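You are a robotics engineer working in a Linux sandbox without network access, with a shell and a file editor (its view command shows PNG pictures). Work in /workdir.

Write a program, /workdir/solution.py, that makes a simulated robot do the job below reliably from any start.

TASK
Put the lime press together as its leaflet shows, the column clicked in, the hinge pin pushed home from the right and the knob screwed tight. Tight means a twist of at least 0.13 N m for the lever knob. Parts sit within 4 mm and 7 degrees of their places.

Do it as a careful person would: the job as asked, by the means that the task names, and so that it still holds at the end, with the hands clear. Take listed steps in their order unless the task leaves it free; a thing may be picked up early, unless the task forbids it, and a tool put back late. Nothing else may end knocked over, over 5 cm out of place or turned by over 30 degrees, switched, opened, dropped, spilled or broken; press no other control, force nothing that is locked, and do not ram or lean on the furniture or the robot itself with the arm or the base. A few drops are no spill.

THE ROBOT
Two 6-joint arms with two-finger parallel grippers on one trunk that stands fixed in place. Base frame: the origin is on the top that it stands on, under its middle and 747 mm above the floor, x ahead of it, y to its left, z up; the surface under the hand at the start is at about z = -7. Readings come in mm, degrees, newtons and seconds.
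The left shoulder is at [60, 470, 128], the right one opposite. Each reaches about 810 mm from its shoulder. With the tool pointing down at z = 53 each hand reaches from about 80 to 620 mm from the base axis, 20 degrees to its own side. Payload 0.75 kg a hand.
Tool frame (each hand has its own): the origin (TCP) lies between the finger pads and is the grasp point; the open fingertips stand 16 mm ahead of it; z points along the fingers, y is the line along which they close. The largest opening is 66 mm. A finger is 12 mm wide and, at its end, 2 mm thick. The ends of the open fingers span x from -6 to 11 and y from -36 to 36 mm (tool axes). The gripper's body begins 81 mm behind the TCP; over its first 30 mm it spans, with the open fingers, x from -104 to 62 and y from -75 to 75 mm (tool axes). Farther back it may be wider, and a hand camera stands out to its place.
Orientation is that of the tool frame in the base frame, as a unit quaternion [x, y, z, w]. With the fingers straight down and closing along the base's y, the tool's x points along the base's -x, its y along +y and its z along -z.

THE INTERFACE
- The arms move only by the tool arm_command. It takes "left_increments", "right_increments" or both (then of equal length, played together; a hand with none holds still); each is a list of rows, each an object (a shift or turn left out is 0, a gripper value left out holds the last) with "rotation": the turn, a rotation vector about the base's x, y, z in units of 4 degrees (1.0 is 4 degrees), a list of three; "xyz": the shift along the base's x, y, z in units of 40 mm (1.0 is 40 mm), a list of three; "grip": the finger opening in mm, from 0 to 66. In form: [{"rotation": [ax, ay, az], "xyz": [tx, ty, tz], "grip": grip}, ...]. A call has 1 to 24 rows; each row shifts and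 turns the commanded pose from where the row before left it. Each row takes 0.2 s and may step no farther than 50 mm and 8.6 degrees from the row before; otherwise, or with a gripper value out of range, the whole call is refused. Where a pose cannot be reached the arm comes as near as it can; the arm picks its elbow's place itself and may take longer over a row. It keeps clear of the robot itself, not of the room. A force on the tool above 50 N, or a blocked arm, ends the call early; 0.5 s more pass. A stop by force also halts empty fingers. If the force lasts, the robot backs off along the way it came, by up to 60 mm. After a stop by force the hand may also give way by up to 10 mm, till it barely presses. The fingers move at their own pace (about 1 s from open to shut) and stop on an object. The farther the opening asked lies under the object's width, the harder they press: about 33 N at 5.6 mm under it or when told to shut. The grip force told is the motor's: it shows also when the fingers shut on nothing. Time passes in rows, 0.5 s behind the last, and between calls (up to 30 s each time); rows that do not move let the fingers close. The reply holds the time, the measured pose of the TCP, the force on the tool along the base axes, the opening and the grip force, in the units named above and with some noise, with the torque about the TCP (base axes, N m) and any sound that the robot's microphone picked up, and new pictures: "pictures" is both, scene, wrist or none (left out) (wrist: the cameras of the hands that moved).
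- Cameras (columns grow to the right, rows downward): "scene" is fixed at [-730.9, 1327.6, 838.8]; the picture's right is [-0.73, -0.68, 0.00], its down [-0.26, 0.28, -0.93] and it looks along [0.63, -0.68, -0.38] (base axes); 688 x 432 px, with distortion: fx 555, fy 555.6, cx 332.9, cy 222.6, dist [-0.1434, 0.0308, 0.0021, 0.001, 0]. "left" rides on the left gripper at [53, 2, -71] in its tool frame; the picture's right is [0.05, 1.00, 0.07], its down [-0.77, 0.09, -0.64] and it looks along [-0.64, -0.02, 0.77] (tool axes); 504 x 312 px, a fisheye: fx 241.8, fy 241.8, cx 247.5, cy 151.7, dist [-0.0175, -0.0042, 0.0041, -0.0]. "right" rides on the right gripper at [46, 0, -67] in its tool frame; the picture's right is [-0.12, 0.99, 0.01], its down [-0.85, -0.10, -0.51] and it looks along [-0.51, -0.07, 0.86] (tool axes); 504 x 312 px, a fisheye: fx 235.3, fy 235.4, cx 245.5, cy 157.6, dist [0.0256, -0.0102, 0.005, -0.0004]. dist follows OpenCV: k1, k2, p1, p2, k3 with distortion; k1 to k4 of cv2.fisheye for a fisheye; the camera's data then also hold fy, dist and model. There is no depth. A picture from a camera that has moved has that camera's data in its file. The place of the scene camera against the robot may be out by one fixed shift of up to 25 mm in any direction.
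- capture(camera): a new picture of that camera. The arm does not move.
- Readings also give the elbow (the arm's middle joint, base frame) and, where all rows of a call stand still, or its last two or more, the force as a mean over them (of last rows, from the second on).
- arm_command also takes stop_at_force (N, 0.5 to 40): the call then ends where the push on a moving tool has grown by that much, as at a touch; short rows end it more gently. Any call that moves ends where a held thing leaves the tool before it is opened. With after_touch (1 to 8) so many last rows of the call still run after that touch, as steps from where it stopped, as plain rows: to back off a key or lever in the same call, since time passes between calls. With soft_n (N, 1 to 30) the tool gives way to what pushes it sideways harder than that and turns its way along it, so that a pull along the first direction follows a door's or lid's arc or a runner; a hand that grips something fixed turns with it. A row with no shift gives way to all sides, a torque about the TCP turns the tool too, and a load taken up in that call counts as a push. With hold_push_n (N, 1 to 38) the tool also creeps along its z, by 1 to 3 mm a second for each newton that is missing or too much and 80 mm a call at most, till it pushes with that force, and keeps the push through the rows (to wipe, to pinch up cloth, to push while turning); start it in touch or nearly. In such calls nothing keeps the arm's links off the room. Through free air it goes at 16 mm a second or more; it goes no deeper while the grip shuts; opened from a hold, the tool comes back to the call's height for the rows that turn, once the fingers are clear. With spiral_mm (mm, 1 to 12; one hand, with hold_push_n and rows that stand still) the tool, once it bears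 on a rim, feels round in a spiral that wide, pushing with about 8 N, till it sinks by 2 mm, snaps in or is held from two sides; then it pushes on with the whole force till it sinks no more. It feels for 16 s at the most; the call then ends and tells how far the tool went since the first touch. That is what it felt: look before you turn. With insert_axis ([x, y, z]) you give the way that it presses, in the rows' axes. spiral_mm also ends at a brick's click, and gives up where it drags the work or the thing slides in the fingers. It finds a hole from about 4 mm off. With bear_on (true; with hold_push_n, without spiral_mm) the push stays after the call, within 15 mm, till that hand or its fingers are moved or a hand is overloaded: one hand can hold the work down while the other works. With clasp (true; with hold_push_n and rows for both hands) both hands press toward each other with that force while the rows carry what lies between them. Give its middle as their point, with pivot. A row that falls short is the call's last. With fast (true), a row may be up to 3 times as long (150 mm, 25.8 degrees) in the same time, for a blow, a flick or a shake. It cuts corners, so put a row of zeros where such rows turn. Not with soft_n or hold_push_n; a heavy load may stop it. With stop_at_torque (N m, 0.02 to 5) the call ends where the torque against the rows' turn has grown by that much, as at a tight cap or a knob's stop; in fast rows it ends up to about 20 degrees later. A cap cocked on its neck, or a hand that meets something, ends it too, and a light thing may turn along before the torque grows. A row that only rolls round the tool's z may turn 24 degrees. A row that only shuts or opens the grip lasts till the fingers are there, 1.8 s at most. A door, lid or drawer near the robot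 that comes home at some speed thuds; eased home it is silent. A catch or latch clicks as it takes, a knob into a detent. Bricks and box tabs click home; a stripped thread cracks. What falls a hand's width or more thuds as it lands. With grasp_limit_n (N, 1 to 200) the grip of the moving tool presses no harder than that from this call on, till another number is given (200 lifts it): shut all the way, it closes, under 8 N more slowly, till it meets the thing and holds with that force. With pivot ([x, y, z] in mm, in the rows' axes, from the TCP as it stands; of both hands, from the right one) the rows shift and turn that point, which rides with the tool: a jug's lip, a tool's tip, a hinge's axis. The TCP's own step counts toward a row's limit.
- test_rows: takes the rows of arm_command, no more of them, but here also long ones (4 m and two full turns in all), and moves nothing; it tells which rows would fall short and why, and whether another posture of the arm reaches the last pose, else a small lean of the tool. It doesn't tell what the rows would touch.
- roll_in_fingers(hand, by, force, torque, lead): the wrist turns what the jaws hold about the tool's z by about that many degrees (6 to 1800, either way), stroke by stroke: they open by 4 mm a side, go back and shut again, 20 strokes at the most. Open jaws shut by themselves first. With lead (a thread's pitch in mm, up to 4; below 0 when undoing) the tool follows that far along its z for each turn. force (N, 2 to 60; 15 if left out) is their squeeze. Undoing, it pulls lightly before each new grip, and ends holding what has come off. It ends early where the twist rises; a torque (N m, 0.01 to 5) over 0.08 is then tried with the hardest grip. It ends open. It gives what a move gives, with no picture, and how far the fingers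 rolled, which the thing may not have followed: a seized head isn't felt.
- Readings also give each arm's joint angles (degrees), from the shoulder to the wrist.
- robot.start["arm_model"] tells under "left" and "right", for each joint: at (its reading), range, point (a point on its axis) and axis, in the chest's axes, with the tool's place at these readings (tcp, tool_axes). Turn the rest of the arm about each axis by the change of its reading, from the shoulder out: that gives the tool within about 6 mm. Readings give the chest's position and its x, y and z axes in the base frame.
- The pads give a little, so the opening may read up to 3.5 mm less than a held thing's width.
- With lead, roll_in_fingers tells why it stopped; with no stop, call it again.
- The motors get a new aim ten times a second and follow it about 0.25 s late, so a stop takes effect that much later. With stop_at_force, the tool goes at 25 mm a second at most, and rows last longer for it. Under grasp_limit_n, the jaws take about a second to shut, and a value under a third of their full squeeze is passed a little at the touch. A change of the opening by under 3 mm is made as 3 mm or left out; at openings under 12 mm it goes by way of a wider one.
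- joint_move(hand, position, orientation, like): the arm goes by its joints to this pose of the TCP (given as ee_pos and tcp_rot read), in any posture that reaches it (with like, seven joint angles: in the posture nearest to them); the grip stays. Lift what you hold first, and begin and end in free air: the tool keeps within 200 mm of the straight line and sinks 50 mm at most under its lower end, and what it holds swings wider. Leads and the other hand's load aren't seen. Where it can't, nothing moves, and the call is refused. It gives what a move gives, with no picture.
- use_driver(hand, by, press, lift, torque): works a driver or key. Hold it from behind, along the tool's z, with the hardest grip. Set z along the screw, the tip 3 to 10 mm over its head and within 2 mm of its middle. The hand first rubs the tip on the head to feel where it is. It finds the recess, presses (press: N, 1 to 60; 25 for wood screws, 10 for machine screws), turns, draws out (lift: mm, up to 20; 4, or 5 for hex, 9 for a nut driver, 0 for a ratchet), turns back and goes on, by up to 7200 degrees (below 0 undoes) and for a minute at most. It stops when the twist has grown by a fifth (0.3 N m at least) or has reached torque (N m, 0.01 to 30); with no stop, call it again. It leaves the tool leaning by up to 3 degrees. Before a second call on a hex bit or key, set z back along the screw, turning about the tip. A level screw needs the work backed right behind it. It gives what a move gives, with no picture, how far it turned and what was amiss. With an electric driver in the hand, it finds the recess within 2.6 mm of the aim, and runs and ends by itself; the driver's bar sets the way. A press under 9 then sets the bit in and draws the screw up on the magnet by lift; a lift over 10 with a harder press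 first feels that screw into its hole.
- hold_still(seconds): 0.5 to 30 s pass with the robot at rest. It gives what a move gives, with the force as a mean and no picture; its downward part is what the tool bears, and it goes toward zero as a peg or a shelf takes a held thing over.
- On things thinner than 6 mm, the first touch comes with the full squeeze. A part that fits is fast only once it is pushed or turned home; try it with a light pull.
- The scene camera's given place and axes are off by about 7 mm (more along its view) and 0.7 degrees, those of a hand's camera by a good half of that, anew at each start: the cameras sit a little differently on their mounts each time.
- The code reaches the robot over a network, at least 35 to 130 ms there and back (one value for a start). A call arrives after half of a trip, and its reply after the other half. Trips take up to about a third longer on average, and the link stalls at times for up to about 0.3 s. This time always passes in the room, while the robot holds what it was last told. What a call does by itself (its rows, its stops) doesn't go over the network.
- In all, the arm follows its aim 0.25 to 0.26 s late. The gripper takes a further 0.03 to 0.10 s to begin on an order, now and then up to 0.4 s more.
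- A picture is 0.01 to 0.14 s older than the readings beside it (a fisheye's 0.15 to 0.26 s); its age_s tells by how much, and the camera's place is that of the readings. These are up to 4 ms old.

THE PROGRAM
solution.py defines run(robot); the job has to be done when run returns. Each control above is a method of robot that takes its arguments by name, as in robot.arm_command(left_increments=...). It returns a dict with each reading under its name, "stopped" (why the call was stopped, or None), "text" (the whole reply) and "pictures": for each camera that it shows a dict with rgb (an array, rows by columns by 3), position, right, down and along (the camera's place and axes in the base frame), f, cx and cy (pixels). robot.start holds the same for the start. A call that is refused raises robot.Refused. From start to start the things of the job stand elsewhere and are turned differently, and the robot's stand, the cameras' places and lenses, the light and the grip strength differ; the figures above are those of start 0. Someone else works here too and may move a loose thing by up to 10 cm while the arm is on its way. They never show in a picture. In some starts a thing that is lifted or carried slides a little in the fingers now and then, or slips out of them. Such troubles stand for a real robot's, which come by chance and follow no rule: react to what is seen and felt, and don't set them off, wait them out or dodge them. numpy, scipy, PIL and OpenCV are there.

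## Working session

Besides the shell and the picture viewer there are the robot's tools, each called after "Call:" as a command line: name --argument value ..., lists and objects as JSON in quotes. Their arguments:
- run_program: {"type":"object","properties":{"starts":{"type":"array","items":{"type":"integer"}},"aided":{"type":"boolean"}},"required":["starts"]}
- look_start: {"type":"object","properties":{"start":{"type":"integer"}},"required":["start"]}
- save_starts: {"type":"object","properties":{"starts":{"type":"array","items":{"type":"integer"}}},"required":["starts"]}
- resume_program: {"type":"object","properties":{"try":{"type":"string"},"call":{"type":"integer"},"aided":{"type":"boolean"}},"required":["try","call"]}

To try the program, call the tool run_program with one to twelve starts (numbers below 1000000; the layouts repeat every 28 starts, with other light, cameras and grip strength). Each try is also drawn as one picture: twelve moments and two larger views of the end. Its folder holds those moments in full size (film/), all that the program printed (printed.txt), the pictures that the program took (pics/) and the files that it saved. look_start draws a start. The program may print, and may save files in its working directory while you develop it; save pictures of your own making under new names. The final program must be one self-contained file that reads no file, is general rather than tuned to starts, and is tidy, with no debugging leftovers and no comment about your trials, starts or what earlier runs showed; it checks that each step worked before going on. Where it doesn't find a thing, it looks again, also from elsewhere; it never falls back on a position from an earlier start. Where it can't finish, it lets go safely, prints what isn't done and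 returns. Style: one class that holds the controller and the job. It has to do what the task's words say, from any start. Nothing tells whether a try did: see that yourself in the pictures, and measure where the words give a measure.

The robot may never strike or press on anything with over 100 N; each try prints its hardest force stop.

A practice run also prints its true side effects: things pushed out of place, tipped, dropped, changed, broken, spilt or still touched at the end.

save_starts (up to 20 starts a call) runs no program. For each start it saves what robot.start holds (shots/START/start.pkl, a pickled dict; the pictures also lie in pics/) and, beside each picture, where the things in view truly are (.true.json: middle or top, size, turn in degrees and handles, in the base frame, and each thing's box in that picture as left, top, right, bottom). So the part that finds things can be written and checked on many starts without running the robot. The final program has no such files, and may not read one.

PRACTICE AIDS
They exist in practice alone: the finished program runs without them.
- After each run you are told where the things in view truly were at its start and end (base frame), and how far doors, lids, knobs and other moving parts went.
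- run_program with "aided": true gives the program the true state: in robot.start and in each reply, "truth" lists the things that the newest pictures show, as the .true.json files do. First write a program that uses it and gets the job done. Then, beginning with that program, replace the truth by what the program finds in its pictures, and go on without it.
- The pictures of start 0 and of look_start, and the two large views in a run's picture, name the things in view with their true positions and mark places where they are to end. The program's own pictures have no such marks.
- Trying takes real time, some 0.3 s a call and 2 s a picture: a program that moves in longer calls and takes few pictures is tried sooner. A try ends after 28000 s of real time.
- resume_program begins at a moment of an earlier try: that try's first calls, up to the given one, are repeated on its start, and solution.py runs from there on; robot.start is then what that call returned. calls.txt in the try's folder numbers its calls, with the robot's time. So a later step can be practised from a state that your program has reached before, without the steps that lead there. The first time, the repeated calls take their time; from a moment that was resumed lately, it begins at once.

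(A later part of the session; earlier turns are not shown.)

```bash
cd /workdir && ls . src dev runs && wc -l src/*.py && cat src/a_geometry.py src/b_solids.py
```

```text
.:
dev
pics
runs
shots
solution.py
src
start0

dev:
__pycache__
cal11.pkl
cal12.pkl
cal12b.pkl
calls.py
cam.py
dims.py
ed.py
harness.py
hyst.py
hyst2.py
kfit.py
kfit2.py
kin.py
lay.py
lg
lib.py
mock.py
mont.py
quant.py
sfm.py
show.py
survey_pick.py
t1.py
t10.py
t11.py
t2.py
t3.py
t4.py
t5.py
t6.py
t7.py
t8.py
t9.py
torq.py

runs:
002_start1
004_start0
005_start11
006_start11
007_start26
008_start11
009_start11
010_start22
010_start3
011_start0
011_start1
011_start10
011_start13
011_start15
011_start18
011_start19
011_start22
011_start26
011_start3
011_start6
011_start9
012_start11
013_start11
014_start11
015_start11
016_start11

src:
a_geometry.py
b_solids.py
c_parts.py
d_fit.py
e_calibrate.py
f_search.py
g_paths.py
h_grips.py
m_control.py
n_seeing.py
o_planning.py
p_handling.py
  200 src/a_geometry.py
  136 src/b_solids.py
  178 src/c_parts.py
  121 src/d_fit.py
  138 src/e_calibrate.py
  115 src/f_search.py
  148 src/g_paths.py
   73 src/h_grips.py
  158 src/m_control.py
  127 src/n_seeing.py
  111 src/o_planning.py
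  147 src/p_handling.py
 1652 total
"""Puts the lime press together with two arms and their hand cameras.

The arms first calibrate themselves from a survey of the table.  Parts are found and measured by
fitting the edges of their shapes to the pictures, also while they are held.  Lengths are in mm and
angles in degrees; a pose is a 4 x 4 matrix.
"""
import functools
import itertools
import math
from types import SimpleNamespace as Record

import cv2
import numpy as np
from scipy import ndimage, sparse
from scipy.sparse.csgraph import dijkstra
from scipy.spatial import ConvexHull, KDTree
from scipy.spatial.transform import Rotation

# ---------------------------------------------------------------- poses


def shift(x=0.0, y=0.0, z=0.0):
    pose = np.eye(4)
    pose[:3, 3] = x, y, z
    return pose


def turn(axis, angle):
    i, j = {"x": (1, 2), "y": (2, 0), "z": (0, 1)}[axis]
    pose = np.eye(4)
    pose[i, i] = pose[j, j] = np.cos(np.radians(angle))
    pose[j, i] = np.sin(np.radians(angle))
    pose[i, j] = -pose[j, i]
    return pose


def pose_of(position, axes):
    pose = shift(*position)
    pose[:3, :3] = axes
    return pose


def from_six(six):
    """The pose with this shift and this rotation vector."""
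    return pose_of(six[:3], cv2.Rodrigues(np.radians(six[3:]))[0])


def to_six(pose):
    return np.r_[pose[:3, 3], Rotation.from_matrix(pose[:3, :3]).as_rotvec(degrees=True)]


def inverse(pose):
    return pose_of(-pose[:3, 3] @ pose[:3, :3], pose[:3, :3].T)


def apply(pose, points):
    return np.asarray(points) @ pose[:3, :3].T + pose[:3, 3]


def step_between(a, b):
    """Shift and rotation vector, along the world's axes, that lead from pose a to pose b."""
    return np.r_[b[:3, 3] - a[:3, 3], to_six(b @ inverse(a))[3:]]


def stepped(pose, six):
    return pose_of(pose[:3, 3] + six[:3], from_six(six)[:3, :3] @ pose[:3, :3])


def norm(vectors):
    return np.sqrt(np.sum(np.square(vectors), axis=-1))


def unit(vectors):
    return vectors / (norm(vectors)[..., None] + 1e-12)


def dot(a, b):
    return np.sum(a * b, axis=-1)


def wrap(angle):
    return (angle + 180) % 360 - 180


def heading(vector):
    return np.degrees(np.arctan2(vector[1], vector[0]))


def angle_between(a, b):
    return np.degrees(np.arccos(np.clip(dot(unit(a), unit(b)), -1, 1)))


# ---------------------------------------------------------------- arms

HANDS = ("left", "right")
OTHER = {"left": "right", "right": "left"}
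SHOULDER = {"left": np.array([60.0, 470, 128]), "right": np.array([60.0, -470, 128])}
JOINT_SIGN = {"left": np.array([-1, 1, 1, -1, 1, -1]), "right": np.ones(6)}
JOINT_LOW = np.array([-175.0, -104, 2, -175, -105, -175])
JOINT_HIGH = np.array([175.0, 70, 178, 175, 126, 175])
UPPER_ARM = (59.6, 0.0, 300.0)
FOREARM = 300.0
HAND_LENGTH = 199.7
UP = np.array([0.0, 0, 1])
DOWN = turn("y", 180)


def link_poses(hand, q):
    """The frames behind each of the six joints; the last is the tool's."""
    waist = shift(*SHOULDER[hand]) @ turn("z", q[0])
    upper = waist @ turn("y", q[1])
    elbow = upper @ shift(*UPPER_ARM) @ turn("y", q[2])
    forearm = elbow @ shift(z=FOREARM) @ turn("z", q[3])
    wrist = forearm @ turn("y", q[4])
    return waist, upper, elbow, forearm, wrist, wrist @ turn("z", q[5]) @ shift(z=HAND_LENGTH)


def forward(hand, q):
    return link_poses(hand, q)[-1]


def jacobian(hand, q):
    """Shift and turn of the tool for one degree of each joint."""
    links = link_poses(hand, q)
    axes = np.array([link[:3, k] for link, k in zip(links, (2, 1, 1, 2, 1, 2))])
    levers = np.array([links[-1][:3, 3] - link[:3, 3] for link in links])
    return np.vstack([np.radians(np.cross(axes, levers).T), axes.T])


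def joints_for(hand, tool, margin=0.0):
    """Joint angles with the elbow up and the wrist bent down, or None out of reach."""
    x, y, z = (tool[:3, 3] - tool[:3, 2] * HAND_LENGTH - SHOULDER[hand]).tolist()
    reach, upper = math.hypot(x, y, z), math.hypot(*UPPER_ARM)
    if not 100 < reach < upper + FOREARM - 1 - max(margin, 0):
        return None
    crank, waist = math.atan2(UPPER_ARM[0], UPPER_ARM[2]), math.atan2(y, x)
    lift = math.acos((upper ** 2 + reach ** 2 - FOREARM ** 2) / (2 * upper * reach))
    shoulder = math.atan2(math.hypot(x, y), z) - lift - crank
    elbow = crank + math.acos((reach ** 2 - upper ** 2 - FOREARM ** 2) / (2 * upper * FOREARM))
    a, b, c, d = math.cos(waist), math.sin(waist), math.cos(shoulder + elbow), math.sin(shoulder + elbow)
    rest = np.dot([(a * c, b * c, -d), (-b, a, 0), (a * d, b * d, c)], tool[:3, :3]).tolist()
    q = np.degrees((waist, shoulder, elbow, math.atan2(rest[1][2], rest[0][2]),
                    math.atan2(math.hypot(*rest[2][:2]), rest[2][2]), math.atan2(rest[2][1], -rest[2][0])))
    return q if min(np.minimum(q - JOINT_LOW, JOINT_HIGH - q).tolist()) > margin else None


def read_tool(reply, hand):
    return pose_of(reply[hand + "_ee_pos"], Rotation.from_quat(reply[hand + "_tcp_rot"]).as_matrix())


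def read_joints(reply, hand):
    """The joint readings, made finer with the help of the tool's reading."""
    q = np.delete(reply[hand + "_joint angles"], 2) * JOINT_SIGN[hand]
    weight = np.repeat([10.0, 20.0], 3)
    miss = step_between(forward(hand, q), read_tool(reply, hand))
    system = np.vstack([jacobian(hand, q) * weight[:, None], 25 * np.eye(6)])
    return q + np.linalg.lstsq(system, np.r_[miss * weight, np.zeros(6)], rcond=None)[0]


# ---------------------------------------------------------------- fisheye cameras


def distortion(lens, angle):
    square, k = angle * angle, lens.dist
    return 1 + square * (k[0] + square * (k[1] + square * (k[2] + square * k[3])))


def pixels(lens, points):
    """Where points, given in the camera's frame, show in the picture."""
    radius = norm(points[..., :2]) + 1e-9
    angle = np.minimum(np.arctan2(radius, points[..., 2]), 1.5)
    return points[..., :2] * (angle * distortion(lens, angle) / radius)[..., None] * lens.focal + lens.centre


def rays(lens, spots):
    flat = (np.asarray(spots, float) - lens.centre) / lens.focal
    angle = radius = norm(flat) + 1e-9
    for _ in range(6):
        angle = radius / distortion(lens, angle)
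    return np.concatenate([flat * (np.sin(angle) / radius)[..., None], np.cos(angle)[..., None]], axis=-1)


def project(view, points):
    return pixels(view.lens, apply(inverse(view.pose), points))


def sample(image, spots, how=cv2.INTER_LINEAR):
    spots = spots.astype(np.float32)
    return cv2.remap(image, spots[..., 0], spots[..., 1], how, borderMode=cv2.BORDER_REPLICATE)


def lens_of(picture):
    return Record(focal=np.array([picture["f"], picture["fy"]]), centre=np.array([picture["cx"], picture["cy"]]),
                  dist=np.array(picture["dist"]))


def camera_pose(picture):
    axes = np.array([picture["right"], picture["down"], picture["along"]]).T
    return pose_of(picture["position"], Rotation.from_matrix(axes).as_matrix())


# ---------------------------------------------------------------- solids and their edges

# How a face differs from its surroundings in red, green, blue and greenness.
PLAIN, GREEN, BRIGHT = (0, 0, 0, 0), (0, 0, 0, 1), (0.1, 0.45, 0.8, 0.35)
BLACK, DARK = (-0.65, -0.6, -0.45, 0), (-0.58, -0.58, -0.58, 0)
# Points along a solid's edges, with the normals and tones of the faces on their two sides.
MARK = np.dtype([("point", float, 3), ("along", float, 3), ("normals", float, (2, 3)), ("tones", float, (2, 4)),
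                 ("length", float), ("bevel", float), ("trust", float)])


def loft(rings, bevel=0.0, trust=1.0, tone=PLAIN):
    """A solid through anticlockwise rings of points that go up on its outside.

    Bevel and trust may be given for each ring, the tone for each band between two rings.
    """
    a = np.array(rings, float)
    b = np.roll(a, -1, axis=1)
    normal = unit(np.cross(b[1:] - a[:-1], a[1:] - b[:-1]))
    faces = np.concatenate([np.stack(corners, axis=2).reshape(-1, 3, 3)
                            for corners in ((a[:-1], b[:-1], b[1:]), (a[:-1], b[1:], a[1:]))])
    faces = faces[norm(np.cross(faces[:, 1] - faces[:, 0], faces[:, 2] - faces[:, 0])) > 1e-6]
    tone = np.broadcast_to(tone, (len(a) - 1, 4))
    bevel, trust = np.broadcast_to(bevel, len(a)), np.broadcast_to(trust, len(a))
    closed, marks = np.allclose(a[0], a[-1]), []
    for i, j in np.ndindex(normal.shape[:2]):
        edges = [(a[i + 1, j], (normal[i, j - 1], normal[i, j]), tone[[i, i]], max(trust[i:i + 2]))]
        if i or closed:
            edges.append((b[i, j], (normal[i, j], normal[i - 1, j]), tone[[i, i - 1]], trust[i]))
        for end, normals, tones, worth in edges:
            span = end - a[i, j]
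            length = norm(span)
            if worth and length > 1e-6 and normals[0] @ normals[1] < 0.9999:
                count = int(np.ceil(length / 2.2))
                marks += [(a[i, j] + span * (k + 0.5) / count, span / length, normals, tones, length / count,
                           bevel[i], worth) for k in range(count)]
    return Record(faces=faces, marks=np.array(marks, MARK))


def outline(x0, x1, y0, y1, z, radius=(0, 0, 0, 0)):
    """A rectangle with these corner radii."""
    points = []
    for k, (x, y, r) in enumerate(zip((x1, x0, x0, x1), (y1, y1, y0, y0), radius)):
        cx, cy = x - r * (1 if k in (0, 3) else -1), y - r * (1 if k < 2 else -1)
        for angle in np.radians(90 * k + np.linspace(0, 90, 7 if r else 1)):
            points.append((cx + r * np.cos(angle), cy + r * np.sin(angle), z))
    return np.array(points)


def capped(rings, **style):
    return loft([0 * rings[0] + rings[0].mean(axis=0), *rings, 0 * rings[0] + rings[-1].mean(axis=0)], **style)


def block(x0, x1, y0, y1, z0, z1, **style):
    return capped([outline(x0, x1, y0, y1, z) for z in (z0, z1)], **style)


def sleeve(outer, inner, z0, z1):
    """A green rectangular tube, given by its outer and inner half sizes."""
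    rings = [outline(-x, x, -y, y, z) for (x, y), z in
             ((outer, z0), (outer, z1), (inner, z1), (inner, z0), (outer, z0))]
    return loft(rings, bevel=(1.2, 1.2, 0, 0, 1.2), trust=(1, 1, 1.5, 0, 1), tone=(GREEN, GREEN, DARK, GREEN))


def pierced(rim, z1, hole, floor=None, bevel=0.0, tone=PLAIN, hole_trust=1.0):
    """A plate from the outline rim up to z1 with a round hole (x, y, radius), which may have a floor."""
    middle, ahead = np.array(hole[:2]), np.roll(rim, -1, axis=0)
    steps = np.maximum(1, np.round(angle_between(rim[:, :2] - middle, ahead[:, :2] - middle) / 10))
    z0 = rim[0, 2]
    rim = np.concatenate([np.linspace(a[:2], b[:2], int(n), endpoint=False) for a, b, n in zip(rim, ahead, steps)])
    bore = middle + hole[2] * unit(rim - middle)
    rings = [(rim, z0, bevel, 1), (rim, z1, bevel, 1), (bore, z1, 0, hole_trust)]
    if floor is None:
        rings += [(bore, z0, 0, hole_trust), rings[0]]
    else:
        rings = [(0 * bore + middle, z0, 0, 0), *rings, (bore, floor, 0, 0), (0 * bore + middle, floor, 0, 0)]
    return loft([np.c_[flat, np.full(len(flat), z)] for flat, z, _, _ in rings], [ring[2] for ring in rings],
                [ring[3] for ring in rings], tone)


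def lathe(profile, sides=32, **style):
    """A solid of revolution through (radius, z) pairs."""
    angle = np.linspace(0, 2 * np.pi, sides, endpoint=False)
    return loft([np.c_[r * np.cos(angle), r * np.sin(angle), np.full(sides, z)] for r, z in profile], **style)


def moved(pose, solid):
    marks = solid.marks.copy()
    marks["point"] = apply(pose, marks["point"])
    for field in ("along", "normals"):
        marks[field] = marks[field] @ pose[:3, :3].T
    return Record(faces=apply(pose, solid.faces), marks=marks)


def shape_of(solids, scale=1.0):
    marks = np.concatenate([solid.marks for solid in solids])
    marks["point"] *= scale
    faces = np.concatenate([solid.faces for solid in solids]) * scale
    low, high = faces.min(axis=(0, 1)), faces.max(axis=(0, 1))
    return Record(faces=faces, marks=marks, low=low, high=high, middle=(low + high) / 2,
                  radius=norm(high - low) / 2)


def hidden(faces, eye, points):
    """Which points lie behind the faces, seen from the eye."""
    a, b, c = (faces - eye).transpose(1, 0, 2)
    volume = dot(np.cross(a, b), c)
    front = volume < -1e-6
    a, b, c, sight = a[front], b[front], c[front], (points - eye).astype(np.float32)
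    u, v, w = (sight @ (np.cross(p, q) / volume[front, None]).T.astype(np.float32)
               for p, q in ((b, c), (c, a), (a, b)))
    return ((u >= 0) & (v >= 0) & (w >= 0) & (u + v + w > 1.002)).any(axis=1)


def contours(shape, eye):
    """The outlines and creases that show from the eye: points, normals, weights and the tones inside them."""
    marks = shape.marks
    facing = dot(marks["normals"], (eye - marks["point"])[:, None]) > 0
    fold = dot(marks["normals"][:, 0], marks["normals"][:, 1])
    keep = np.flatnonzero((facing[:, 0] != facing[:, 1]) | ((fold < 0.75) & facing[:, 0]))
    lifted = marks["point"][keep] + 0.25 * unit(marks["normals"][keep].sum(axis=1))
    keep = keep[~hidden(shape.faces, eye, lifted)]
    marks, facing, fold = marks[keep], facing[keep], fold[keep, None]
    sight, out = unit(eye - marks["point"]), unit(marks["normals"].sum(axis=1))
    rim = facing[:, :1] != facing[:, 1:]
    across = np.cross(marks["along"], sight)
    normal = unit(np.where(fold < 0.75, across, out - sight * dot(out, sight)[:, None]))
    normal *= np.where(rim & (dot(normal, out)[:, None] < 0), -1, 1)
    rounding = np.where(rim, normal, out) - out / np.sqrt(np.maximum(0.5 + fold / 2, 0.1))
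    weight = marks["length"] * np.abs(dot(across, normal)) * marks["trust"] * np.where(rim[:, 0], 1.0, 0.5)
    front = np.where(facing[:, :1], marks["tones"][:, 0], marks["tones"][:, 1])
    back = marks["tones"].sum(axis=1) - front
    tone = np.where((back == DARK).all(axis=1)[:, None], -back, np.where(rim, front, front - back))
    tone = np.where((front == DARK).all(axis=1)[:, None], np.where(rim, front, front - back), tone)
    return marks["point"] + marks["bevel"][:, None] * rounding, normal, weight, unit(tone), keep
```

```bash
cd /workdir && cat src/c_parts.py src/h_grips.py
```

```text
# ---------------------------------------------------------------- the parts of the press

# Each part's frame has z = 0 where the part stands.  The press's x points to its front, its y to the pin's head.
BOWL_X, TOWER_TOP, COLUMN_LENGTH, HOLE_Z, STUD_X, PIN_RADIUS, CHEEK_Y = 75.0, 85.7, 166.0, 156.0, 150.0, 8.8, 11.4
PLATE_TOP, RACK_TOP = 14.3, 10.0
COLUMN_IN_RACK, FUNNEL_IN_RACK = np.array([-70.6, -40.6, RACK_TOP]), np.array([61.6, -37.4, 14.0])
SEATS = {"column": shift(z=55.7), "cup": shift(BOWL_X, 0, 11.7), "holder": shift(z=TOWER_TOP),
         "funnel": shift(BOWL_X, 0, 69.5), "cone": shift(BOWL_X, 0, 97.5), "spring": shift(z=111.7),
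         "head": shift(z=155.7), "lever": shift(z=187.7),
         "pin": shift(0, CHEEK_Y, 211.7 - PIN_RADIUS) @ turn("z", -90), "knob": shift(STUD_X, 0, 224.7)}
# What guides each part into its seat, and how far from the seat the two begin to overlap.
GUIDES = {"column": ("base", 30), "cup": ("base", 3), "holder": ("column", 136), "funnel": ("holder", 26),
          "cone": ("funnel", 10), "spring": ("column", 110), "head": ("column", 66), "lever": ("column", 22.4),
          "pin": ("lever", 32), "knob": ("lever", 12)}
# How far from its seat the fingers leave a part at the latest.
SHORT = {"holder": 8.0, "pin": 9.0}
# The point of a part that goes in first, where that is not its origin.
NOSES = {"lever": (0, 0, 11.6), "pin": (32, 0, PIN_RADIUS)}
TONES = {"base": GREEN, "holder": GREEN, "head": GREEN, "lever": GREEN, "pin": BLACK, "knob": BLACK}
ROUND = ("cup", "funnel", "cone", "spring", "knob")


@functools.cache
def solids():
    green, upright = {"bevel": 1.2, "tone": GREEN}, turn("x", 90)
    lying = shift(z=PIN_RADIUS) @ turn("y", 90)
    roof = np.array([(-13, 33), (14, 33), (14, 37), (0, 41.5), (-13, 37)])
    return {
        "base": [pierced(outline(-29.6, 129.7, -54.8, 54.8, 2, [14] * 4), PLATE_TOP, (BOWL_X, 0, 27.4), 11.7,
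                         hole_trust=0.3, **green),
                 sleeve((20.45, 17.5), (10.25, 7.4), PLATE_TOP, TOWER_TOP)],
        "column": [moved(upright, pierced(outline(-10, 10, 0, COLUMN_LENGTH, -7, (9.9, 9.9, 0, 0)), 7,
                                          (0, HOLE_Z, 3.25)))],
        "cup": [lathe([(0, 0), (25.5, 0), (25.5, 49.5), (23.7, 49.5), (23.7, 1.5), (0, 1.5)],
                      tone=(PLAIN, PLAIN, BRIGHT, DARK, PLAIN), trust=(0, 0.7, 1, 1.5, 0, 0))],
        "holder": [sleeve((17.6, 14.75), (10.4, 7.55), 0, 26), block(16.6, 44, -8.9, 8.9, 0, 10, **green),
                   moved(shift(BOWL_X), lathe([(33.9, 0), (33.9, 9.8), (24.85, 9.8), (24.85, 0), (33.9, 0)],
                                              **green))],
        "funnel": [lathe([(2.6, 0), (4.7, 0), (4.7, 5.5), (24, 19.5), (24, 26), (29.4, 26), (29.4, 37.8),
                          (27.5, 37.8), (27.5, 28), (22, 28), (22, 20.4), (2.6, 7), (2.6, 0)],
                         tone=[PLAIN] * 6 + [BRIGHT, DARK, BRIGHT, DARK, BRIGHT, DARK])],
        "cone": [lathe([(0, 0), (26.2, 0), (26.2, 1.3), (18.3, 1.3), (18.2, 10), (16.5, 17), (13.5, 23), (9.5, 28),
                        (5, 32), (0, 35.3)], tone=BRIGHT, trust=(1, 1, 1, 0, 1, 1, 1, 1, 1, 1))],
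        "spring": [lathe([(15.4, 0), (15.4, 44), (13.3, 44), (13.3, 0), (15.4, 0)], bevel=1,
                         tone=(BRIGHT, BRIGHT, PLAIN, PLAIN), trust=(1, 1, 0.3, 0, 1))],
        "head": [sleeve((17.6, 14.75), (10.4, 7.55), 0, 32), block(16.6, 84, -9, 9, 24.3, 32, **green),
                 moved(shift(BOWL_X), lathe([(0, 0), (27.7, 0), (27.5, 5), (26.5, 10), (24.5, 15), (21, 19), (15, 22),
                                             (9, 24.5), (0, 25)], trust=0.6))],
        "lever": [block(67.5, 84, -7.1, 7.1, 0, 25, **green), block(14, 158.5, -7.4, 7.4, 25, 37, **green),
                  *(moved(upright, pierced(outline(-12.2, 24, 11.6, 37, y, [4] * 4), y + 3.8, (0, 24, 3.3),
                                           tone=GREEN)) for y in (-CHEEK_Y, CHEEK_Y - 3.8)),
                  moved(upright, capped([np.c_[roof, np.full(5, y)] for y in (-7.6, 7.6)], tone=GREEN)),
                  moved(shift(STUD_X), lathe([(0, 37), (4, 37), (4, 49), (0, 49)], 16))],
        "pin": [moved(lying, lathe([(0, -13.7), (PIN_RADIUS, -13.7), (PIN_RADIUS, 0), (0, 0)], 24, tone=BLACK)),
                moved(lying, lathe([(0, 0), (2.9, 0), (2.9, 28), (1.6, 32), (0, 32)], 16))],
        "knob": [lathe([(0, 0), (9.4, 0), (12.3, 4), (14.9, 9), (15.6, 14), (15.6, 19), (13.9, 24), (11, 26.8),
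                        (6, 29), (0, 29.5)], tone=BLACK)],
        "rack": [block(-104.6, 104.6, -74.7, 74.7, 0, RACK_TOP),
                 pierced(outline(27.8, 95.4, -71.3, -3.4, RACK_TOP), 40, (61.6, -37.4, 25.4)),
                 block(-91.6, -50.1, -58.6, -22.7, RACK_TOP, 39.5), block(-97, -56, 27.3, 62.6, RACK_TOP, 20),
                 block(-19, -1, -30, -22, RACK_TOP, 19)],
        "leaflet": [moved(turn("y", -54), block(0, 330, -212, 212, -2, 0, tone=BRIGHT))],
    }


# ---------------------------------------------------------------- the robot's own shape

# Pieces are given by two rectangles (x0, x1, y0, y1, z); a finger's y counts from its pad.
FINGER = (((-22.7, 20, 5.6, 27.6, -42), (-2.3, 7.5, 0, 1.8, 16)),
          ((-27, 29, 6, 34, -62), (-23, 27, 5.6, 30, -42)), ((-18, 20, 4, 34, -78), (-20, 22, 4, 34, -62)))


def piece(lower, upper):
    return np.array([outline(*lower), outline(*upper)])


def finger_pieces(opening):
    pieces = [piece(*ends) + (0, opening / 2, 0) for ends in FINGER]
    return [side for corners in pieces for side in (corners, corners[:, ::-1] * (1, -1, 1))]


def fingertips(opening):
    """The edges of the fingers that stand out against the room for the hand's own camera."""
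    root = [(19.1, 27.6, -42), (-22.7, 27.6, -42), (-22.7, 5.65, -42), (23, 5.65, -42)]
    tip = [(7.7, 1.8, 16), (-2.3, 1.8, 16), (-2.3, 0.05, 16), (7.3, 0.05, 16)]
    corners = np.array([0.8 * np.array(root) + 0.2 * np.array(tip), tip]) + (0, opening / 2, 0)
    return shape_of([capped(list(side), tone=BLACK, trust=(0, 0, 1, 1))
                     for side in (corners, corners[:, ::-1] * (1, -1, 1))])


def clear_of_fingers(lens, mount, opening, size):
    """The mask of the pixels that show the room."""
    spots = np.dstack(np.meshgrid(np.arange(size[1]), np.arange(size[0])))
    clear = (norm(spots - lens.centre) < 0.505 * size[1]).astype(np.uint8)
    clear[[0, -1]] = clear[:, [0, -1]] = 0
    for lower, upper in finger_pieces(opening):
        rings = pixels(lens, apply(inverse(mount), np.linspace(lower, upper, 6)))
        for pair in zip(rings, rings[1:]):
            cv2.fillConvexPoly(clear, cv2.convexHull(np.concatenate(pair).round().astype(np.int32)), 0)
    return cv2.erode(clear, cv2.getStructuringElement(cv2.MORPH_ELLIPSE, (7, 7)))


def box(x0, x1, y0, y1, z0, z1):
    return piece((x0, x1, y0, y1, z0), (x0, x1, y0, y1, z1))


def cells_of(pieces):
    """Convex pieces with their bounding planes."""
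    corners = np.array(pieces, float)
    lower, upper = corners[:, 0], corners[:, 1]
    sides = unit(np.cross(np.roll(upper, -1, axis=1) - lower, upper - np.roll(lower, -1, axis=1)))
    normals = np.concatenate([sides, np.broadcast_to([UP, -UP], (len(corners), 2, 3))], axis=1)
    corners = corners.reshape(-1, 8, 3)
    return Record(corners=corners, planes=np.dstack([normals, -(normals @ corners.transpose(0, 2, 1)).max(axis=2)]))


@functools.cache
def arm_cells(opening):
    """The fingers, the rail, the camera, the bracket, the wrist and the two links, each in its link's frame."""
    hand = [*finger_pieces(opening), box(-28, 28, -75, 75, -106, -72), box(28, 66, -18, 18, -92, -62),
            box(-117, -28, -25, 25, -145, -88), box(-32, 32, -45, 45, -222, -106)]
    cells = cells_of([*hand, box(-25, 25, -40, 40, 0, FOREARM), piece((-25, 25, -45, 45, 0), (-25, 85, -45, 45, 325))])
    cells.links = [5] * len(hand) + [3, 1]
    return cells


def cloud_of(faces, spacing):
    """Points all over the faces, about that far apart."""
    points = []
    for corners in faces:
        a, b, c = np.roll(corners, -np.argmin(norm(corners - np.roll(corners, -1, axis=0))), axis=0)
        edge = np.linspace(a, b, int(2 + 1.5 * norm(b - a) / spacing))
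        points.append(np.linspace(edge, c, int(2 + 1.5 * norm(c - a) / spacing)).reshape(-1, 3))
    points = np.concatenate([faces.reshape(-1, 3), *points])
    return points[np.unique(np.floor(points / spacing) @ (1e8, 1e4, 1), return_index=True)[1]]


@functools.lru_cache(maxsize=32)
def part_shape(name, scale):
    shape = shape_of(solids()[name], scale)
    bounds = [scale * np.c_[solid.faces.min(axis=(0, 1)), solid.faces.max(axis=(0, 1))] for solid in solids()[name]]
    shape.cells, shape.core = cells_of([box(*bound.ravel()) for bound in bounds]), bounds[0].mean(axis=1)
    shape.cloud = cloud_of(shape.faces, 14 if name == "leaflet" else 5.5)
    return shape


def symmetries(name, scale, step=15):
    """The turns that leave a part as it is."""
    if name == "pin":
        axis = shift(z=scale * PIN_RADIUS)
        return [axis @ turn("x", angle) @ inverse(axis) for angle in range(0, 360, step)]
    turns = [turn("z", angle) for angle in range(0, 360, step if name in ROUND else 180 if name == "column" else 360)]
    if name == "spring":
        turns += [shift(z=part_shape(name, scale).high[2]) @ DOWN @ spin for spin in turns]
    return turns


@functools.cache
def resting_poses(name, scale):
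    """The ways in which a part can lie with its core over the origin, the upright one first."""
    shape = part_shape(name, scale)
    volumes = np.linalg.det(shape.faces)
    corners = shape.faces.reshape(-1, 3) - volumes @ shape.faces.sum(axis=1) / (4 * volumes.sum())
    hull, downs = ConvexHull(corners), [-UP]
    turns = np.array(symmetries(name, scale))[:, :3, :3]
    for k in np.argsort(-hull.equations[:, 3]):
        down = hull.equations[k, :3]
        bears = np.linalg.lstsq(corners[hull.simplices[k]].T, down, rcond=None)[0].min() > -1e-6
        low = hull.equations[k, 3] > -32 * scale
        if bears and low and angle_between((turns @ down)[:, None], np.array(downs)).min() > 30:
            downs.append(down)
    rests = []
    for down in downs:
        tipped = pose_of((0, 0, 0), Rotation.align_vectors([-UP], [down])[0].as_matrix())
        rests.append(shift(*-apply(tipped, shape.core)[:2], -apply(tipped, shape.faces)[..., 2].min()) @ tipped)
    return [shift(*-shape.core[:2]), *rests[1:]]


# ---------------------------------------------------------------- ways to hold the parts

PAD = np.array([2.5, 0, 10])
BACK_OFF = 45.0
# A grip with this demerit serves only to shift a part on the table.
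SHIFT_ONLY = 6.0
# The spot between the pads, the width there, the headings and the best tilt of the tool, and the grip's demerit.
PINCHES = {
    "base": [((0, 0, 56), 40.9, (90, 270), 0, 0), ((0, 0, 56), 35, (0, 180), 0, 0)],
    "column": [((0, 0, 90), 14, (0,), 45, 0), ((0, 0, 125), 14, (0,), 35, 1), ((0, 0, 105), 20, (90,), 40, 2)],
    "cup": [((0, 0, 34), 51, (0,), 20, 0)],
    "holder": [((0, 0, 18), 29.5, (0, 180), 45, 0), ((0, 0, 21), 35.2, (90, 270), 45, 1.5),
               ((32, 0, 9), 17.8, (0, 180), 20, SHIFT_ONLY),
               *((apply(shift(BOWL_X) @ turn("z", way), (0, 29.4, 9)), 9, (way, way + 180), 20, SHIFT_ONLY)
                 for way in range(-180, 1, 45))],
    "funnel": [((0, 0, 34), 58.8, (0,), 10, 0), *(((0, y, 37), 1.9, (0,), 5, 1) for y in (-28.45, 28.45))],
    "cone": [((0, 0, 10), 36.4, (0,), 15, 0)],
    "spring": [((0, 0, 31), 30.8, (0,), 30, 0)],
    "head": [((0, 0, 19), 29.5, (0, 180), 25, 0), ((34, 0, 30), 18, (0, 180), 20, 3),
             ((BOWL_X, 0, 10), 55.2, (45, 135, 225, 315), 20, SHIFT_ONLY)],
    "lever": [((x, 0, 31), 14.8, (0, 180), 30, abs(x - 50) / 30) for x in (36, 55, 76, 100, 125)],
    "pin": [((-7, 0, 9.3), 17.6, (0,), 0, 0), ((-7, 0, 9.3), 17.6, (180,), 0, 2),
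            *(((x, 0, 10), 5.8, (0, 180), 0, SHIFT_ONLY) for x in (10, 22))],
    "knob": [((-2.5, 0, 16.5), 31.2, (0,), 0, 0)],
}


@functools.cache
def grips_for(name, scale):
    """The poses of the tool in a part's frame in which it can hold the part, the best first."""
    cloud, grips = part_shape(name, scale).cloud.T, []
    for spot, width, headings, best, demerit in PINCHES[name]:
        opening = min(scale * width + 9, 66)
        cells = cells_of(arm_cells(round(opening)).corners[:10].reshape(-1, 2, 4, 3))
        for way, tilt in itertools.product(headings, range(-180, 180, 10)):
            tool = shift(*scale * np.array(spot)) @ turn("z", way) @ turn("y", -best - tilt) @ DOWN @ shift(*-PAD)
            room = gaps(cells, tool[None], cloud, -np.inf)
            if room[:6].min() > 1.5 and room[6:].min() > 7:
                slant = SHIFT_ONLY if tilt and name == "knob" else min((tilt / 18) ** 2, SHIFT_ONLY)
                grips.append(Record(tool=tool, width=scale * width, opening=opening,
                                    cost=demerit + slant + abs(tilt) / 100))
    return sorted(grips, key=lambda grip: grip.cost)


def strain(q):
    """How awkward a posture is."""
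    if q is None or q[4] < 14 or q[2] < 26:
        return np.inf
    elbow, forearm, wrist, roll = np.abs(q[2:]).tolist()
    excess = (60 - elbow) / 20, (35 - wrist) / 15, (wrist - 110) / 10, (forearm - 60) / 35, (roll - 140) / 20
    return sum(part * part for part in excess if part > 0) + (forearm / 120) ** 2 + (roll / 300) ** 2


def easiest(hand, tools, lift, opening, cloud, floor, limit=np.inf):
    """Which of the tool's poses is easiest to reach, also backed off and lifted: its cost and its index."""
    options = []
    for index, tool in enumerate(tools):
        if tool[2, 2] < -0.3 and strain(joints_for(hand, tool, 5)) < limit:
            stations = (tool, tool @ shift(z=-BACK_OFF), shift(*lift) @ tool, shift(*lift / 2) @ tool)
            postures = [joints_for(hand, station, 5) for station in stations]
            options.append((max(map(strain, postures)), index, postures))
    best = None
    for cost, index, postures in sorted(options):
        total = cost
        for q in postures:
            if total < limit:
                room = arm_room(hand, q, opening, cloud, floor - 1)
                total = max(total, cost + (max(18 - room, 0) / 6) ** 2 if room > 9 else np.inf)
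        if total < limit:
            limit, best = total, index
    return (np.inf, None) if best is None else (limit, best)
```

```bash
cd /workdir && cat src/m_control.py src/p_handling.py
```

```text
# ---------------------------------------------------------------- the controller and the job

OPEN = 66.0
SURE = 0.35
LIFT = 40.0
# The cost of putting a part down once more; it is high for those that tip easily.
DETOUR = {**dict.fromkeys(SEATS, 4.0), "column": 30.0, "funnel": 12.0, "lever": 10.0, "pin": 6.0}
IN_HAND = (1.5, 0.7, 1.5, 1, 3, 1.5)
JOINT_PLAY = np.array([0.12, 0.75, 0.3, 0.15, 0.25, 0.15])
JOINT_SAG = np.array([0, 0.5, 0, 0, 0.4, 0])
PARKED = {"left": np.array([-15.0, -35, 100, 0, 90, 0]), "right": np.array([10.0, -35, 100, 0, 90, 0])}
SURVEY = {
    "left": [(-10, 15, 55, 0, 115, 65), (-70, 15, 75, 45, 75, 105), (-70, -5, 95, 40, 65, 110),
             (-80, -15, 95, 25, 110, 25), (-70, 0, 85, -15, 90, -95), (-25, 5, 75, -30, 100, -75),
             (-15, -25, 110, -50, 85, -115)],
    "right": [(60, 5, 70, 5, 115, 25), (35, 15, 75, 50, 55, 100), (5, -25, 110, 35, 105, 75),
              (70, -45, 115, 15, 100, 90), (45, -35, 115, -10, 115, 20), (0, -20, 95, -10, 110, -105),
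              (40, -15, 105, -20, 60, -120), (70, 5, 70, -25, 85, -120)]}


class PressBuilder:
    """Drives the robot through the job.  A step that can't go on raises RuntimeError."""

    def __init__(self, robot):
        self.robot, self.reply = robot, robot.start
        self.aim = {hand: read_joints(self.reply, hand) for hand in HANDS}
        self.slack = {hand: np.zeros(6) for hand in HANDS}
        self.lead = {hand: np.zeros(6) for hand in HANDS}
        self.mount = {hand: inverse(read_tool(self.reply, hand)) @ camera_pose(self.reply["pictures"][hand])
                      for hand in HANDS}
        self.errors = np.zeros(24)
        self.table, self.scale = 190.0, 1.0
        self.things, self.clutter = {}, np.zeros((0, 3))

    # ------------------------------------------------------------ readings

    def joints(self, hand):
        return read_joints(self.reply, hand) + self.errors[ERROR_SLOT[hand]][:6]

    def tool(self, hand):
        return forward(hand, self.joints(hand))

    def opening(self, hand):
        return self.reply[hand + "_opening"]

    def load(self, hand):
        return next((body for body in self.things.values() if body.hand == hand), None)

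    def obstacles(self, hand=None, without=()):
        """Points on everything in the way; with a hand, its load is left out and the other arm is included."""
        clouds = [apply(body.pose, body.shape.cloud) for name, body in self.things.items()
                  if name not in without and (hand is None or body.hand != hand)]
        if hand:
            clouds.append(arm_cloud(OTHER[hand], self.joints(OTHER[hand])))
        return np.ascontiguousarray(np.concatenate([fixture_cloud(), self.clutter, *clouds]).T)

    # ------------------------------------------------------------ moving

    def take_reply(self, reply):
        self.reply = reply
        for body in self.things.values():
            if body.hand:
                body.pose = self.tool(body.hand) @ body.grip

    def command(self, hand, aims, grip=None, **options):
        """Aims the arm at these postures, one in each row.  Returns why it stopped early, or None."""
        for first in range(0, len(aims), 24):
            chunk = [self.aim[hand], *aims[first:first + 24]]
            tools = [forward(hand, q) for q in chunk]
            steps = [step_between(a, b) for a, b in zip(tools, tools[1:])]
            rows = [{"xyz": (step[:3] / 40).tolist(), "rotation": (step[3:] / 4).tolist()} for step in steps]
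            if grip is not None and not first:
                rows[0]["grip"] = float(np.clip(grip, 0, OPEN))
            self.take_reply(self.robot.arm_command(**{hand + "_increments": rows}, **options))
            self.aim[hand] = chunk[-1]
            for asked in np.diff(chunk, axis=0):
                self.slack[hand] = np.clip(self.slack[hand] + asked, -JOINT_PLAY, JOINT_PLAY)
            if self.reply["stopped"]:
                self.aim[hand] = read_joints(self.reply, hand)
                return self.reply["stopped"]
        return None

    def travel(self, hand, goal, grip=None):
        """Takes the arm to a posture on a path that keeps clear of everything."""
        if goal is None:
            raise RuntimeError(f"the {hand} arm can't reach its place")
        if joint_distance(self.joints(hand), goal) < 15 and grip is None:
            return
        cloud, load = self.obstacles(hand), self.load(hand)
        opening = max(self.opening(hand), grip or 0)

        def room(q):
            own = arm_room(hand, q, opening, cloud, self.table)
            return min(own, part_room(load.shape, forward(hand, q) @ load.grip, cloud, self.table)) if load else own

        start = self.joints(hand)
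        route = find_route(hand, start, goal, room, 26) or find_route(hand, start, goal, room, 14)
        if not route:
            raise RuntimeError(f"the {hand} arm has no free path")
        aims = [q - self.errors[ERROR_SLOT[hand]][:6] - JOINT_SAG for q in route]
        aims[0] = self.aim[hand] = np.clip(self.aim[hand], aims[0] - JOINT_PLAY - 0.6, aims[0] + JOINT_PLAY + 0.6)
        stopped = self.command(hand, paced(hand, aims, 36 if load else 47) + aims[-1:], grip)
        if stopped:
            raise RuntimeError(f"the {hand} arm was stopped: {stopped}")
        self.note_lead(hand)

    def nudge(self, hand, tool, pace=10.0, **options):
        """Shifts the aim by as much as the tool lies off this pose, taking up the play of the joints."""
        posture = joints_for(hand, tool)
        if posture is None:
            raise RuntimeError(f"the {hand} arm can't reach its place")
        change = posture - self.joints(hand)
        take_up = (np.sign(change) * JOINT_PLAY - self.slack[hand]) * np.minimum(np.abs(change) / 0.15, 0.8)
        start = self.aim[hand] + take_up
        return self.command(hand, paced(hand, [start, start + change], pace), **options)

    def glide(self, hand, goal):
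        """Moves the tool straight to near the goal."""
        here = self.tool(hand)
        step = step_between(here, goal)
        for share in np.linspace(0, 1, int(2 + norm(step[:3]) / 50))[1:]:
            if self.nudge(hand, stepped(here, share * step), 14):
                raise RuntimeError(f"the {hand} arm was stopped: {self.reply['stopped']}")

    def advance(self, hand, goal, way, point=None, step=3.0, patience=6.0):
        """Feeds the tool along the way to the goal, with the point that it carries kept on its line.

        Gives up when the aim has run ahead by the patience, in mm.  Returns how far short of the goal it ended.
        """
        offset = np.eye(4) if point is None else shift(*apply(inverse(self.tool(hand)), point))
        lag = 0.0
        while True:
            here = self.tool(hand) @ offset
            miss = step_between(here, goal @ offset)
            left = miss[:3] @ way
            if left < 1 or lag > patience:
                return left
            ahead, aside = min(step, 0.7 * left + 0.4), miss[:3] - left * way
            wish = np.r_[ahead * way + aside * np.clip(norm(aside), 0.5, 0.9), 0.6 * miss[3:]]
            if self.nudge(hand, stepped(here, wish) @ inverse(offset)):
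                return left
            went = ((self.tool(hand) @ offset)[:3, 3] - here[:3, 3]) @ way
            lag = max(lag + ahead - 1.6 * max(went, 0), 0.0)

    def relax(self, hand):
        """Takes the aim back to where the arm is, so that it no longer presses on anything."""
        self.command(hand, paced(hand, [self.aim[hand], read_joints(self.reply, hand) + self.lead[hand]], 12))
        self.slack[hand] = np.zeros(6)

    def note_lead(self, hand):
        """Notes how far the aim leads the arm while that touches nothing."""
        self.lead[hand] = self.aim[hand] - self.slack[hand] - read_joints(self.reply, hand)

    def set_grip(self, hand, opening, **options):
        self.command(hand, [self.aim[hand]] * 3, opening, **options)

    # ------------------------------------------------------------ measuring from close by

    def hands(self):
        return [body_of(hand_shape(round(self.opening(hand))), self.tool(hand)) for hand in HANDS]

    def measure(self, views, spreads, blurs):
        """Fits the named things to the views, as the first view's hand sees them, and returns the fitted copies."""
        bodies = []
        for name, spread in spreads.items():
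            known = self.things[name]
            about = self.tool(known.hand) @ shift(*PAD) if known.hand else None
            bodies.append(body_of(known.shape, known.pose, np.array(spread), about, known.hand))
        others = [body for name, body in self.things.items() if name not in spreads]
        fit(views, bodies, others + self.hands(), blurs, views[0].hand)
        return bodies

    def adopt(self, name, pose):
        body = self.things[name]
        body.pose = pose
        if body.hand:
            body.grip = inverse(self.tool(body.hand)) @ pose

    def follow_press(self, views):
        """Finds out how far the press as a whole has shifted."""
        base = self.things["base"].pose
        parts = [moved(inverse(base) @ self.things[name].pose, self.shape(name)) for name in self.done]
        press = body_of(shape_of(parts), base, np.array([4, 4, 1, 0.1, 0.1, 3]))
        others = [body for name, body in self.things.items() if name not in self.done]
        fit(views, [press], others + self.hands(), (6, 3, 1.5), views[0].hand)
        for name in self.done:
            self.things[name].pose = press.pose @ inverse(base) @ self.things[name].pose
        return press.support

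    def post_watcher(self, hand, point, reserved):
        """Sends the other hand to where it sees the point from the side, clear of the reserved cloud."""
        other, options = OTHER[hand], []
        own_sight = heading(point - (self.tool(hand) @ self.mount[hand])[:3, 3])
        cloud = np.c_[self.obstacles(other), reserved.T]
        for way, tilt, distance in itertools.product(range(0, 360, 15), (15, 30, 45), (80, 120, 170)):
            q = joints_for(other, shift(*point) @ turn("z", way) @ turn("y", -tilt) @ DOWN @ shift(z=-distance), 8)
            cost = strain(q) + 6 * np.cos(np.radians(way - own_sight)) ** 2 + distance / 40 + (45 - tilt) / 15
            options.append((cost, q))
        for cost, q in sorted(options, key=lambda option: option[0]):
            if cost < np.inf and arm_room(other, q, OPEN, cloud, self.table) > 30:
                eye, blocker = (forward(other, q) @ self.mount[other])[:3, 3], self.hands()[HANDS.index(hand)]
                if not hidden(apply(blocker.pose, blocker.shape.faces), eye, point[None])[0]:
                    self.travel(other, q, OPEN)
                    return [hand, other]
        return [hand]

    # ------------------------------------------------------------ taking and leaving

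    def grasp(self, name, way):
        """Looks at a part from just above it, goes down and shuts the fingers on it."""
        hand, body = way.hand, self.things[name]
        body.pose = way.start
        self.travel(OTHER[hand], PARKED[OTHER[hand]])
        self.travel(hand, joints_for(hand, body.pose @ way.grip.tool @ shift(z=-BACK_OFF)), OPEN)
        found = self.measure([self.look(hand)], {name: (3, 3, 0.7, 1, 1, 3)}, (6, 3, 1.5))[0]
        self.adopt(name, found.pose)
        tool = body.pose @ way.grip.tool
        self.set_grip(hand, way.grip.opening)
        self.advance(hand, tool, tool[:3, 2], step=16, patience=10)
        self.note_lead(hand)
        self.set_grip(hand, 0, grasp_limit_n=200)
        body.hand = hand
        self.adopt(name, body.pose)

    def take(self, name, way):
        self.grasp(name, way)
        self.glide(way.hand, shift(z=LIFT + 15 * (name == "column")) @ self.tool(way.hand))
        found = self.measure([self.look(way.hand)], {name: IN_HAND}, (6, 3, 1.5))[0]
        self.adopt(name, found.pose)

    def let_go(self, name):
        body = self.things[name]
        hand = body.hand
        self.relax(hand)
        self.set_grip(hand, self.opening(hand) + 8)
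        body.hand = None
        self.glide(hand, self.tool(hand) @ shift(z=-BACK_OFF))
        self.set_grip(hand, OPEN)
        found = self.measure([self.look(hand)], {name: (3, 3, 1, 1, 1, 3)}, (6, 3, 1.5))[0]
        self.adopt(name, found.pose)

    def put_down(self, name, goal):
        """Stands the held part on the table."""
        body = self.things[name]
        hand, tool = body.hand, goal @ inverse(body.grip)
        self.travel(hand, joints_for(hand, shift(z=LIFT) @ tool))
        self.advance(hand, shift(z=4) @ tool, -UP, body.pose[:3, 3], 18)
        self.advance(hand, shift(z=-7) @ tool, -UP, body.pose[:3, 3], 2, 4)
        self.let_go(name)

    def slide_base(self, path):
        """Slides the base, which is too heavy to lift, along the path, with a new grip wherever that is needed."""
        cloud = self.obstacles(without=["base"])

        def stretch(way):
            postures = (joints_for(way.hand, pose @ way.grip.tool @ shift(z=back), 5)
                        for pose in path for back in (0, -BACK_OFF))
            return len(list(itertools.takewhile(
                lambda q: strain(q) < 4 and arm_room(way.hand, q, OPEN, cloud, self.table) > 16, postures))) // 2

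        while len(path) > 1:
            options = [(stretch(way), way) for way in self.ways("base", self.things["base"].pose, cloud)[:24]]
            count, way = max(options, key=lambda option: option[0], default=(0, None))
            if count < 2:
                return
            self.grasp("base", way)
            body = self.things["base"]
            stations = np.array([step_between(body.pose, pose) for pose in path[:count]]) * (1, 1, 0, 0, 0, 1)
            stations[:, 5], start = np.unwrap(stations[:, 5], period=360), body.pose
            for station in ndimage.uniform_filter1d(np.repeat(stations, [*[2] * (count - 1), 4], axis=0), 4, 0, mode="nearest"):
                here = self.tool(way.hand)
                miss = step_between(here, stepped(start, station) @ inverse(body.grip))
                if self.nudge(way.hand, stepped(here, 0.8 * miss * (1, 1, 0.3, 0.3, 0.3, 1))):
                    raise RuntimeError("the base doesn't slide")
            self.let_go("base")
            path = path[count - 1:]

    def line_up(self, name, spin):
        body, (guide, depth) = self.things[name], GUIDES[name]
        hand, depth = body.hand, self.scale * depth

        def way():
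            return self.seat(name)[:3, 0] if name == "pin" else -self.seat(name)[:3, 2]

        def tool(gap):
            return shift(*-(depth + gap) * way()) @ self.seat(name) @ spin @ inverse(body.grip)

        nose = self.scale * np.array(NOSES.get(name, (0, 0, 0)))
        self.travel(hand, joints_for(hand, tool(22)))
        sweep = [tool(0), tool(-depth), tool(-depth) @ shift(z=-BACK_OFF)]
        reserved = [arm_cloud(hand, joints_for(hand, pose)) for pose in sweep]
        reserved += [apply(pose @ body.grip, body.shape.cloud) for pose in sweep[:2]]
        watchers = self.post_watcher(hand, apply(tool(-3) @ body.grip, nose), np.concatenate(reserved))
        for gap, blurs in ((10, (6, 3, 1.5)), (4, (3, 1.5, 1))):
            views = [self.look(watcher) for watcher in watchers]
            if gap == 10:
                self.follow_press(views)
            found = self.measure(views, {name: IN_HAND, guide: (1, 1, 0.7, 0.3, 0.3, 0.7)}, blurs)
            self.adopt(name, found[0].pose)
            self.adopt(guide, found[1].pose)
            self.advance(hand, tool(gap), way(), apply(body.pose, nose), 6 if gap == 10 else 3, 10)
        return Record(tool=tool(-depth), way=way(), nose=apply(body.pose, nose), depth=depth, watchers=watchers)
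```

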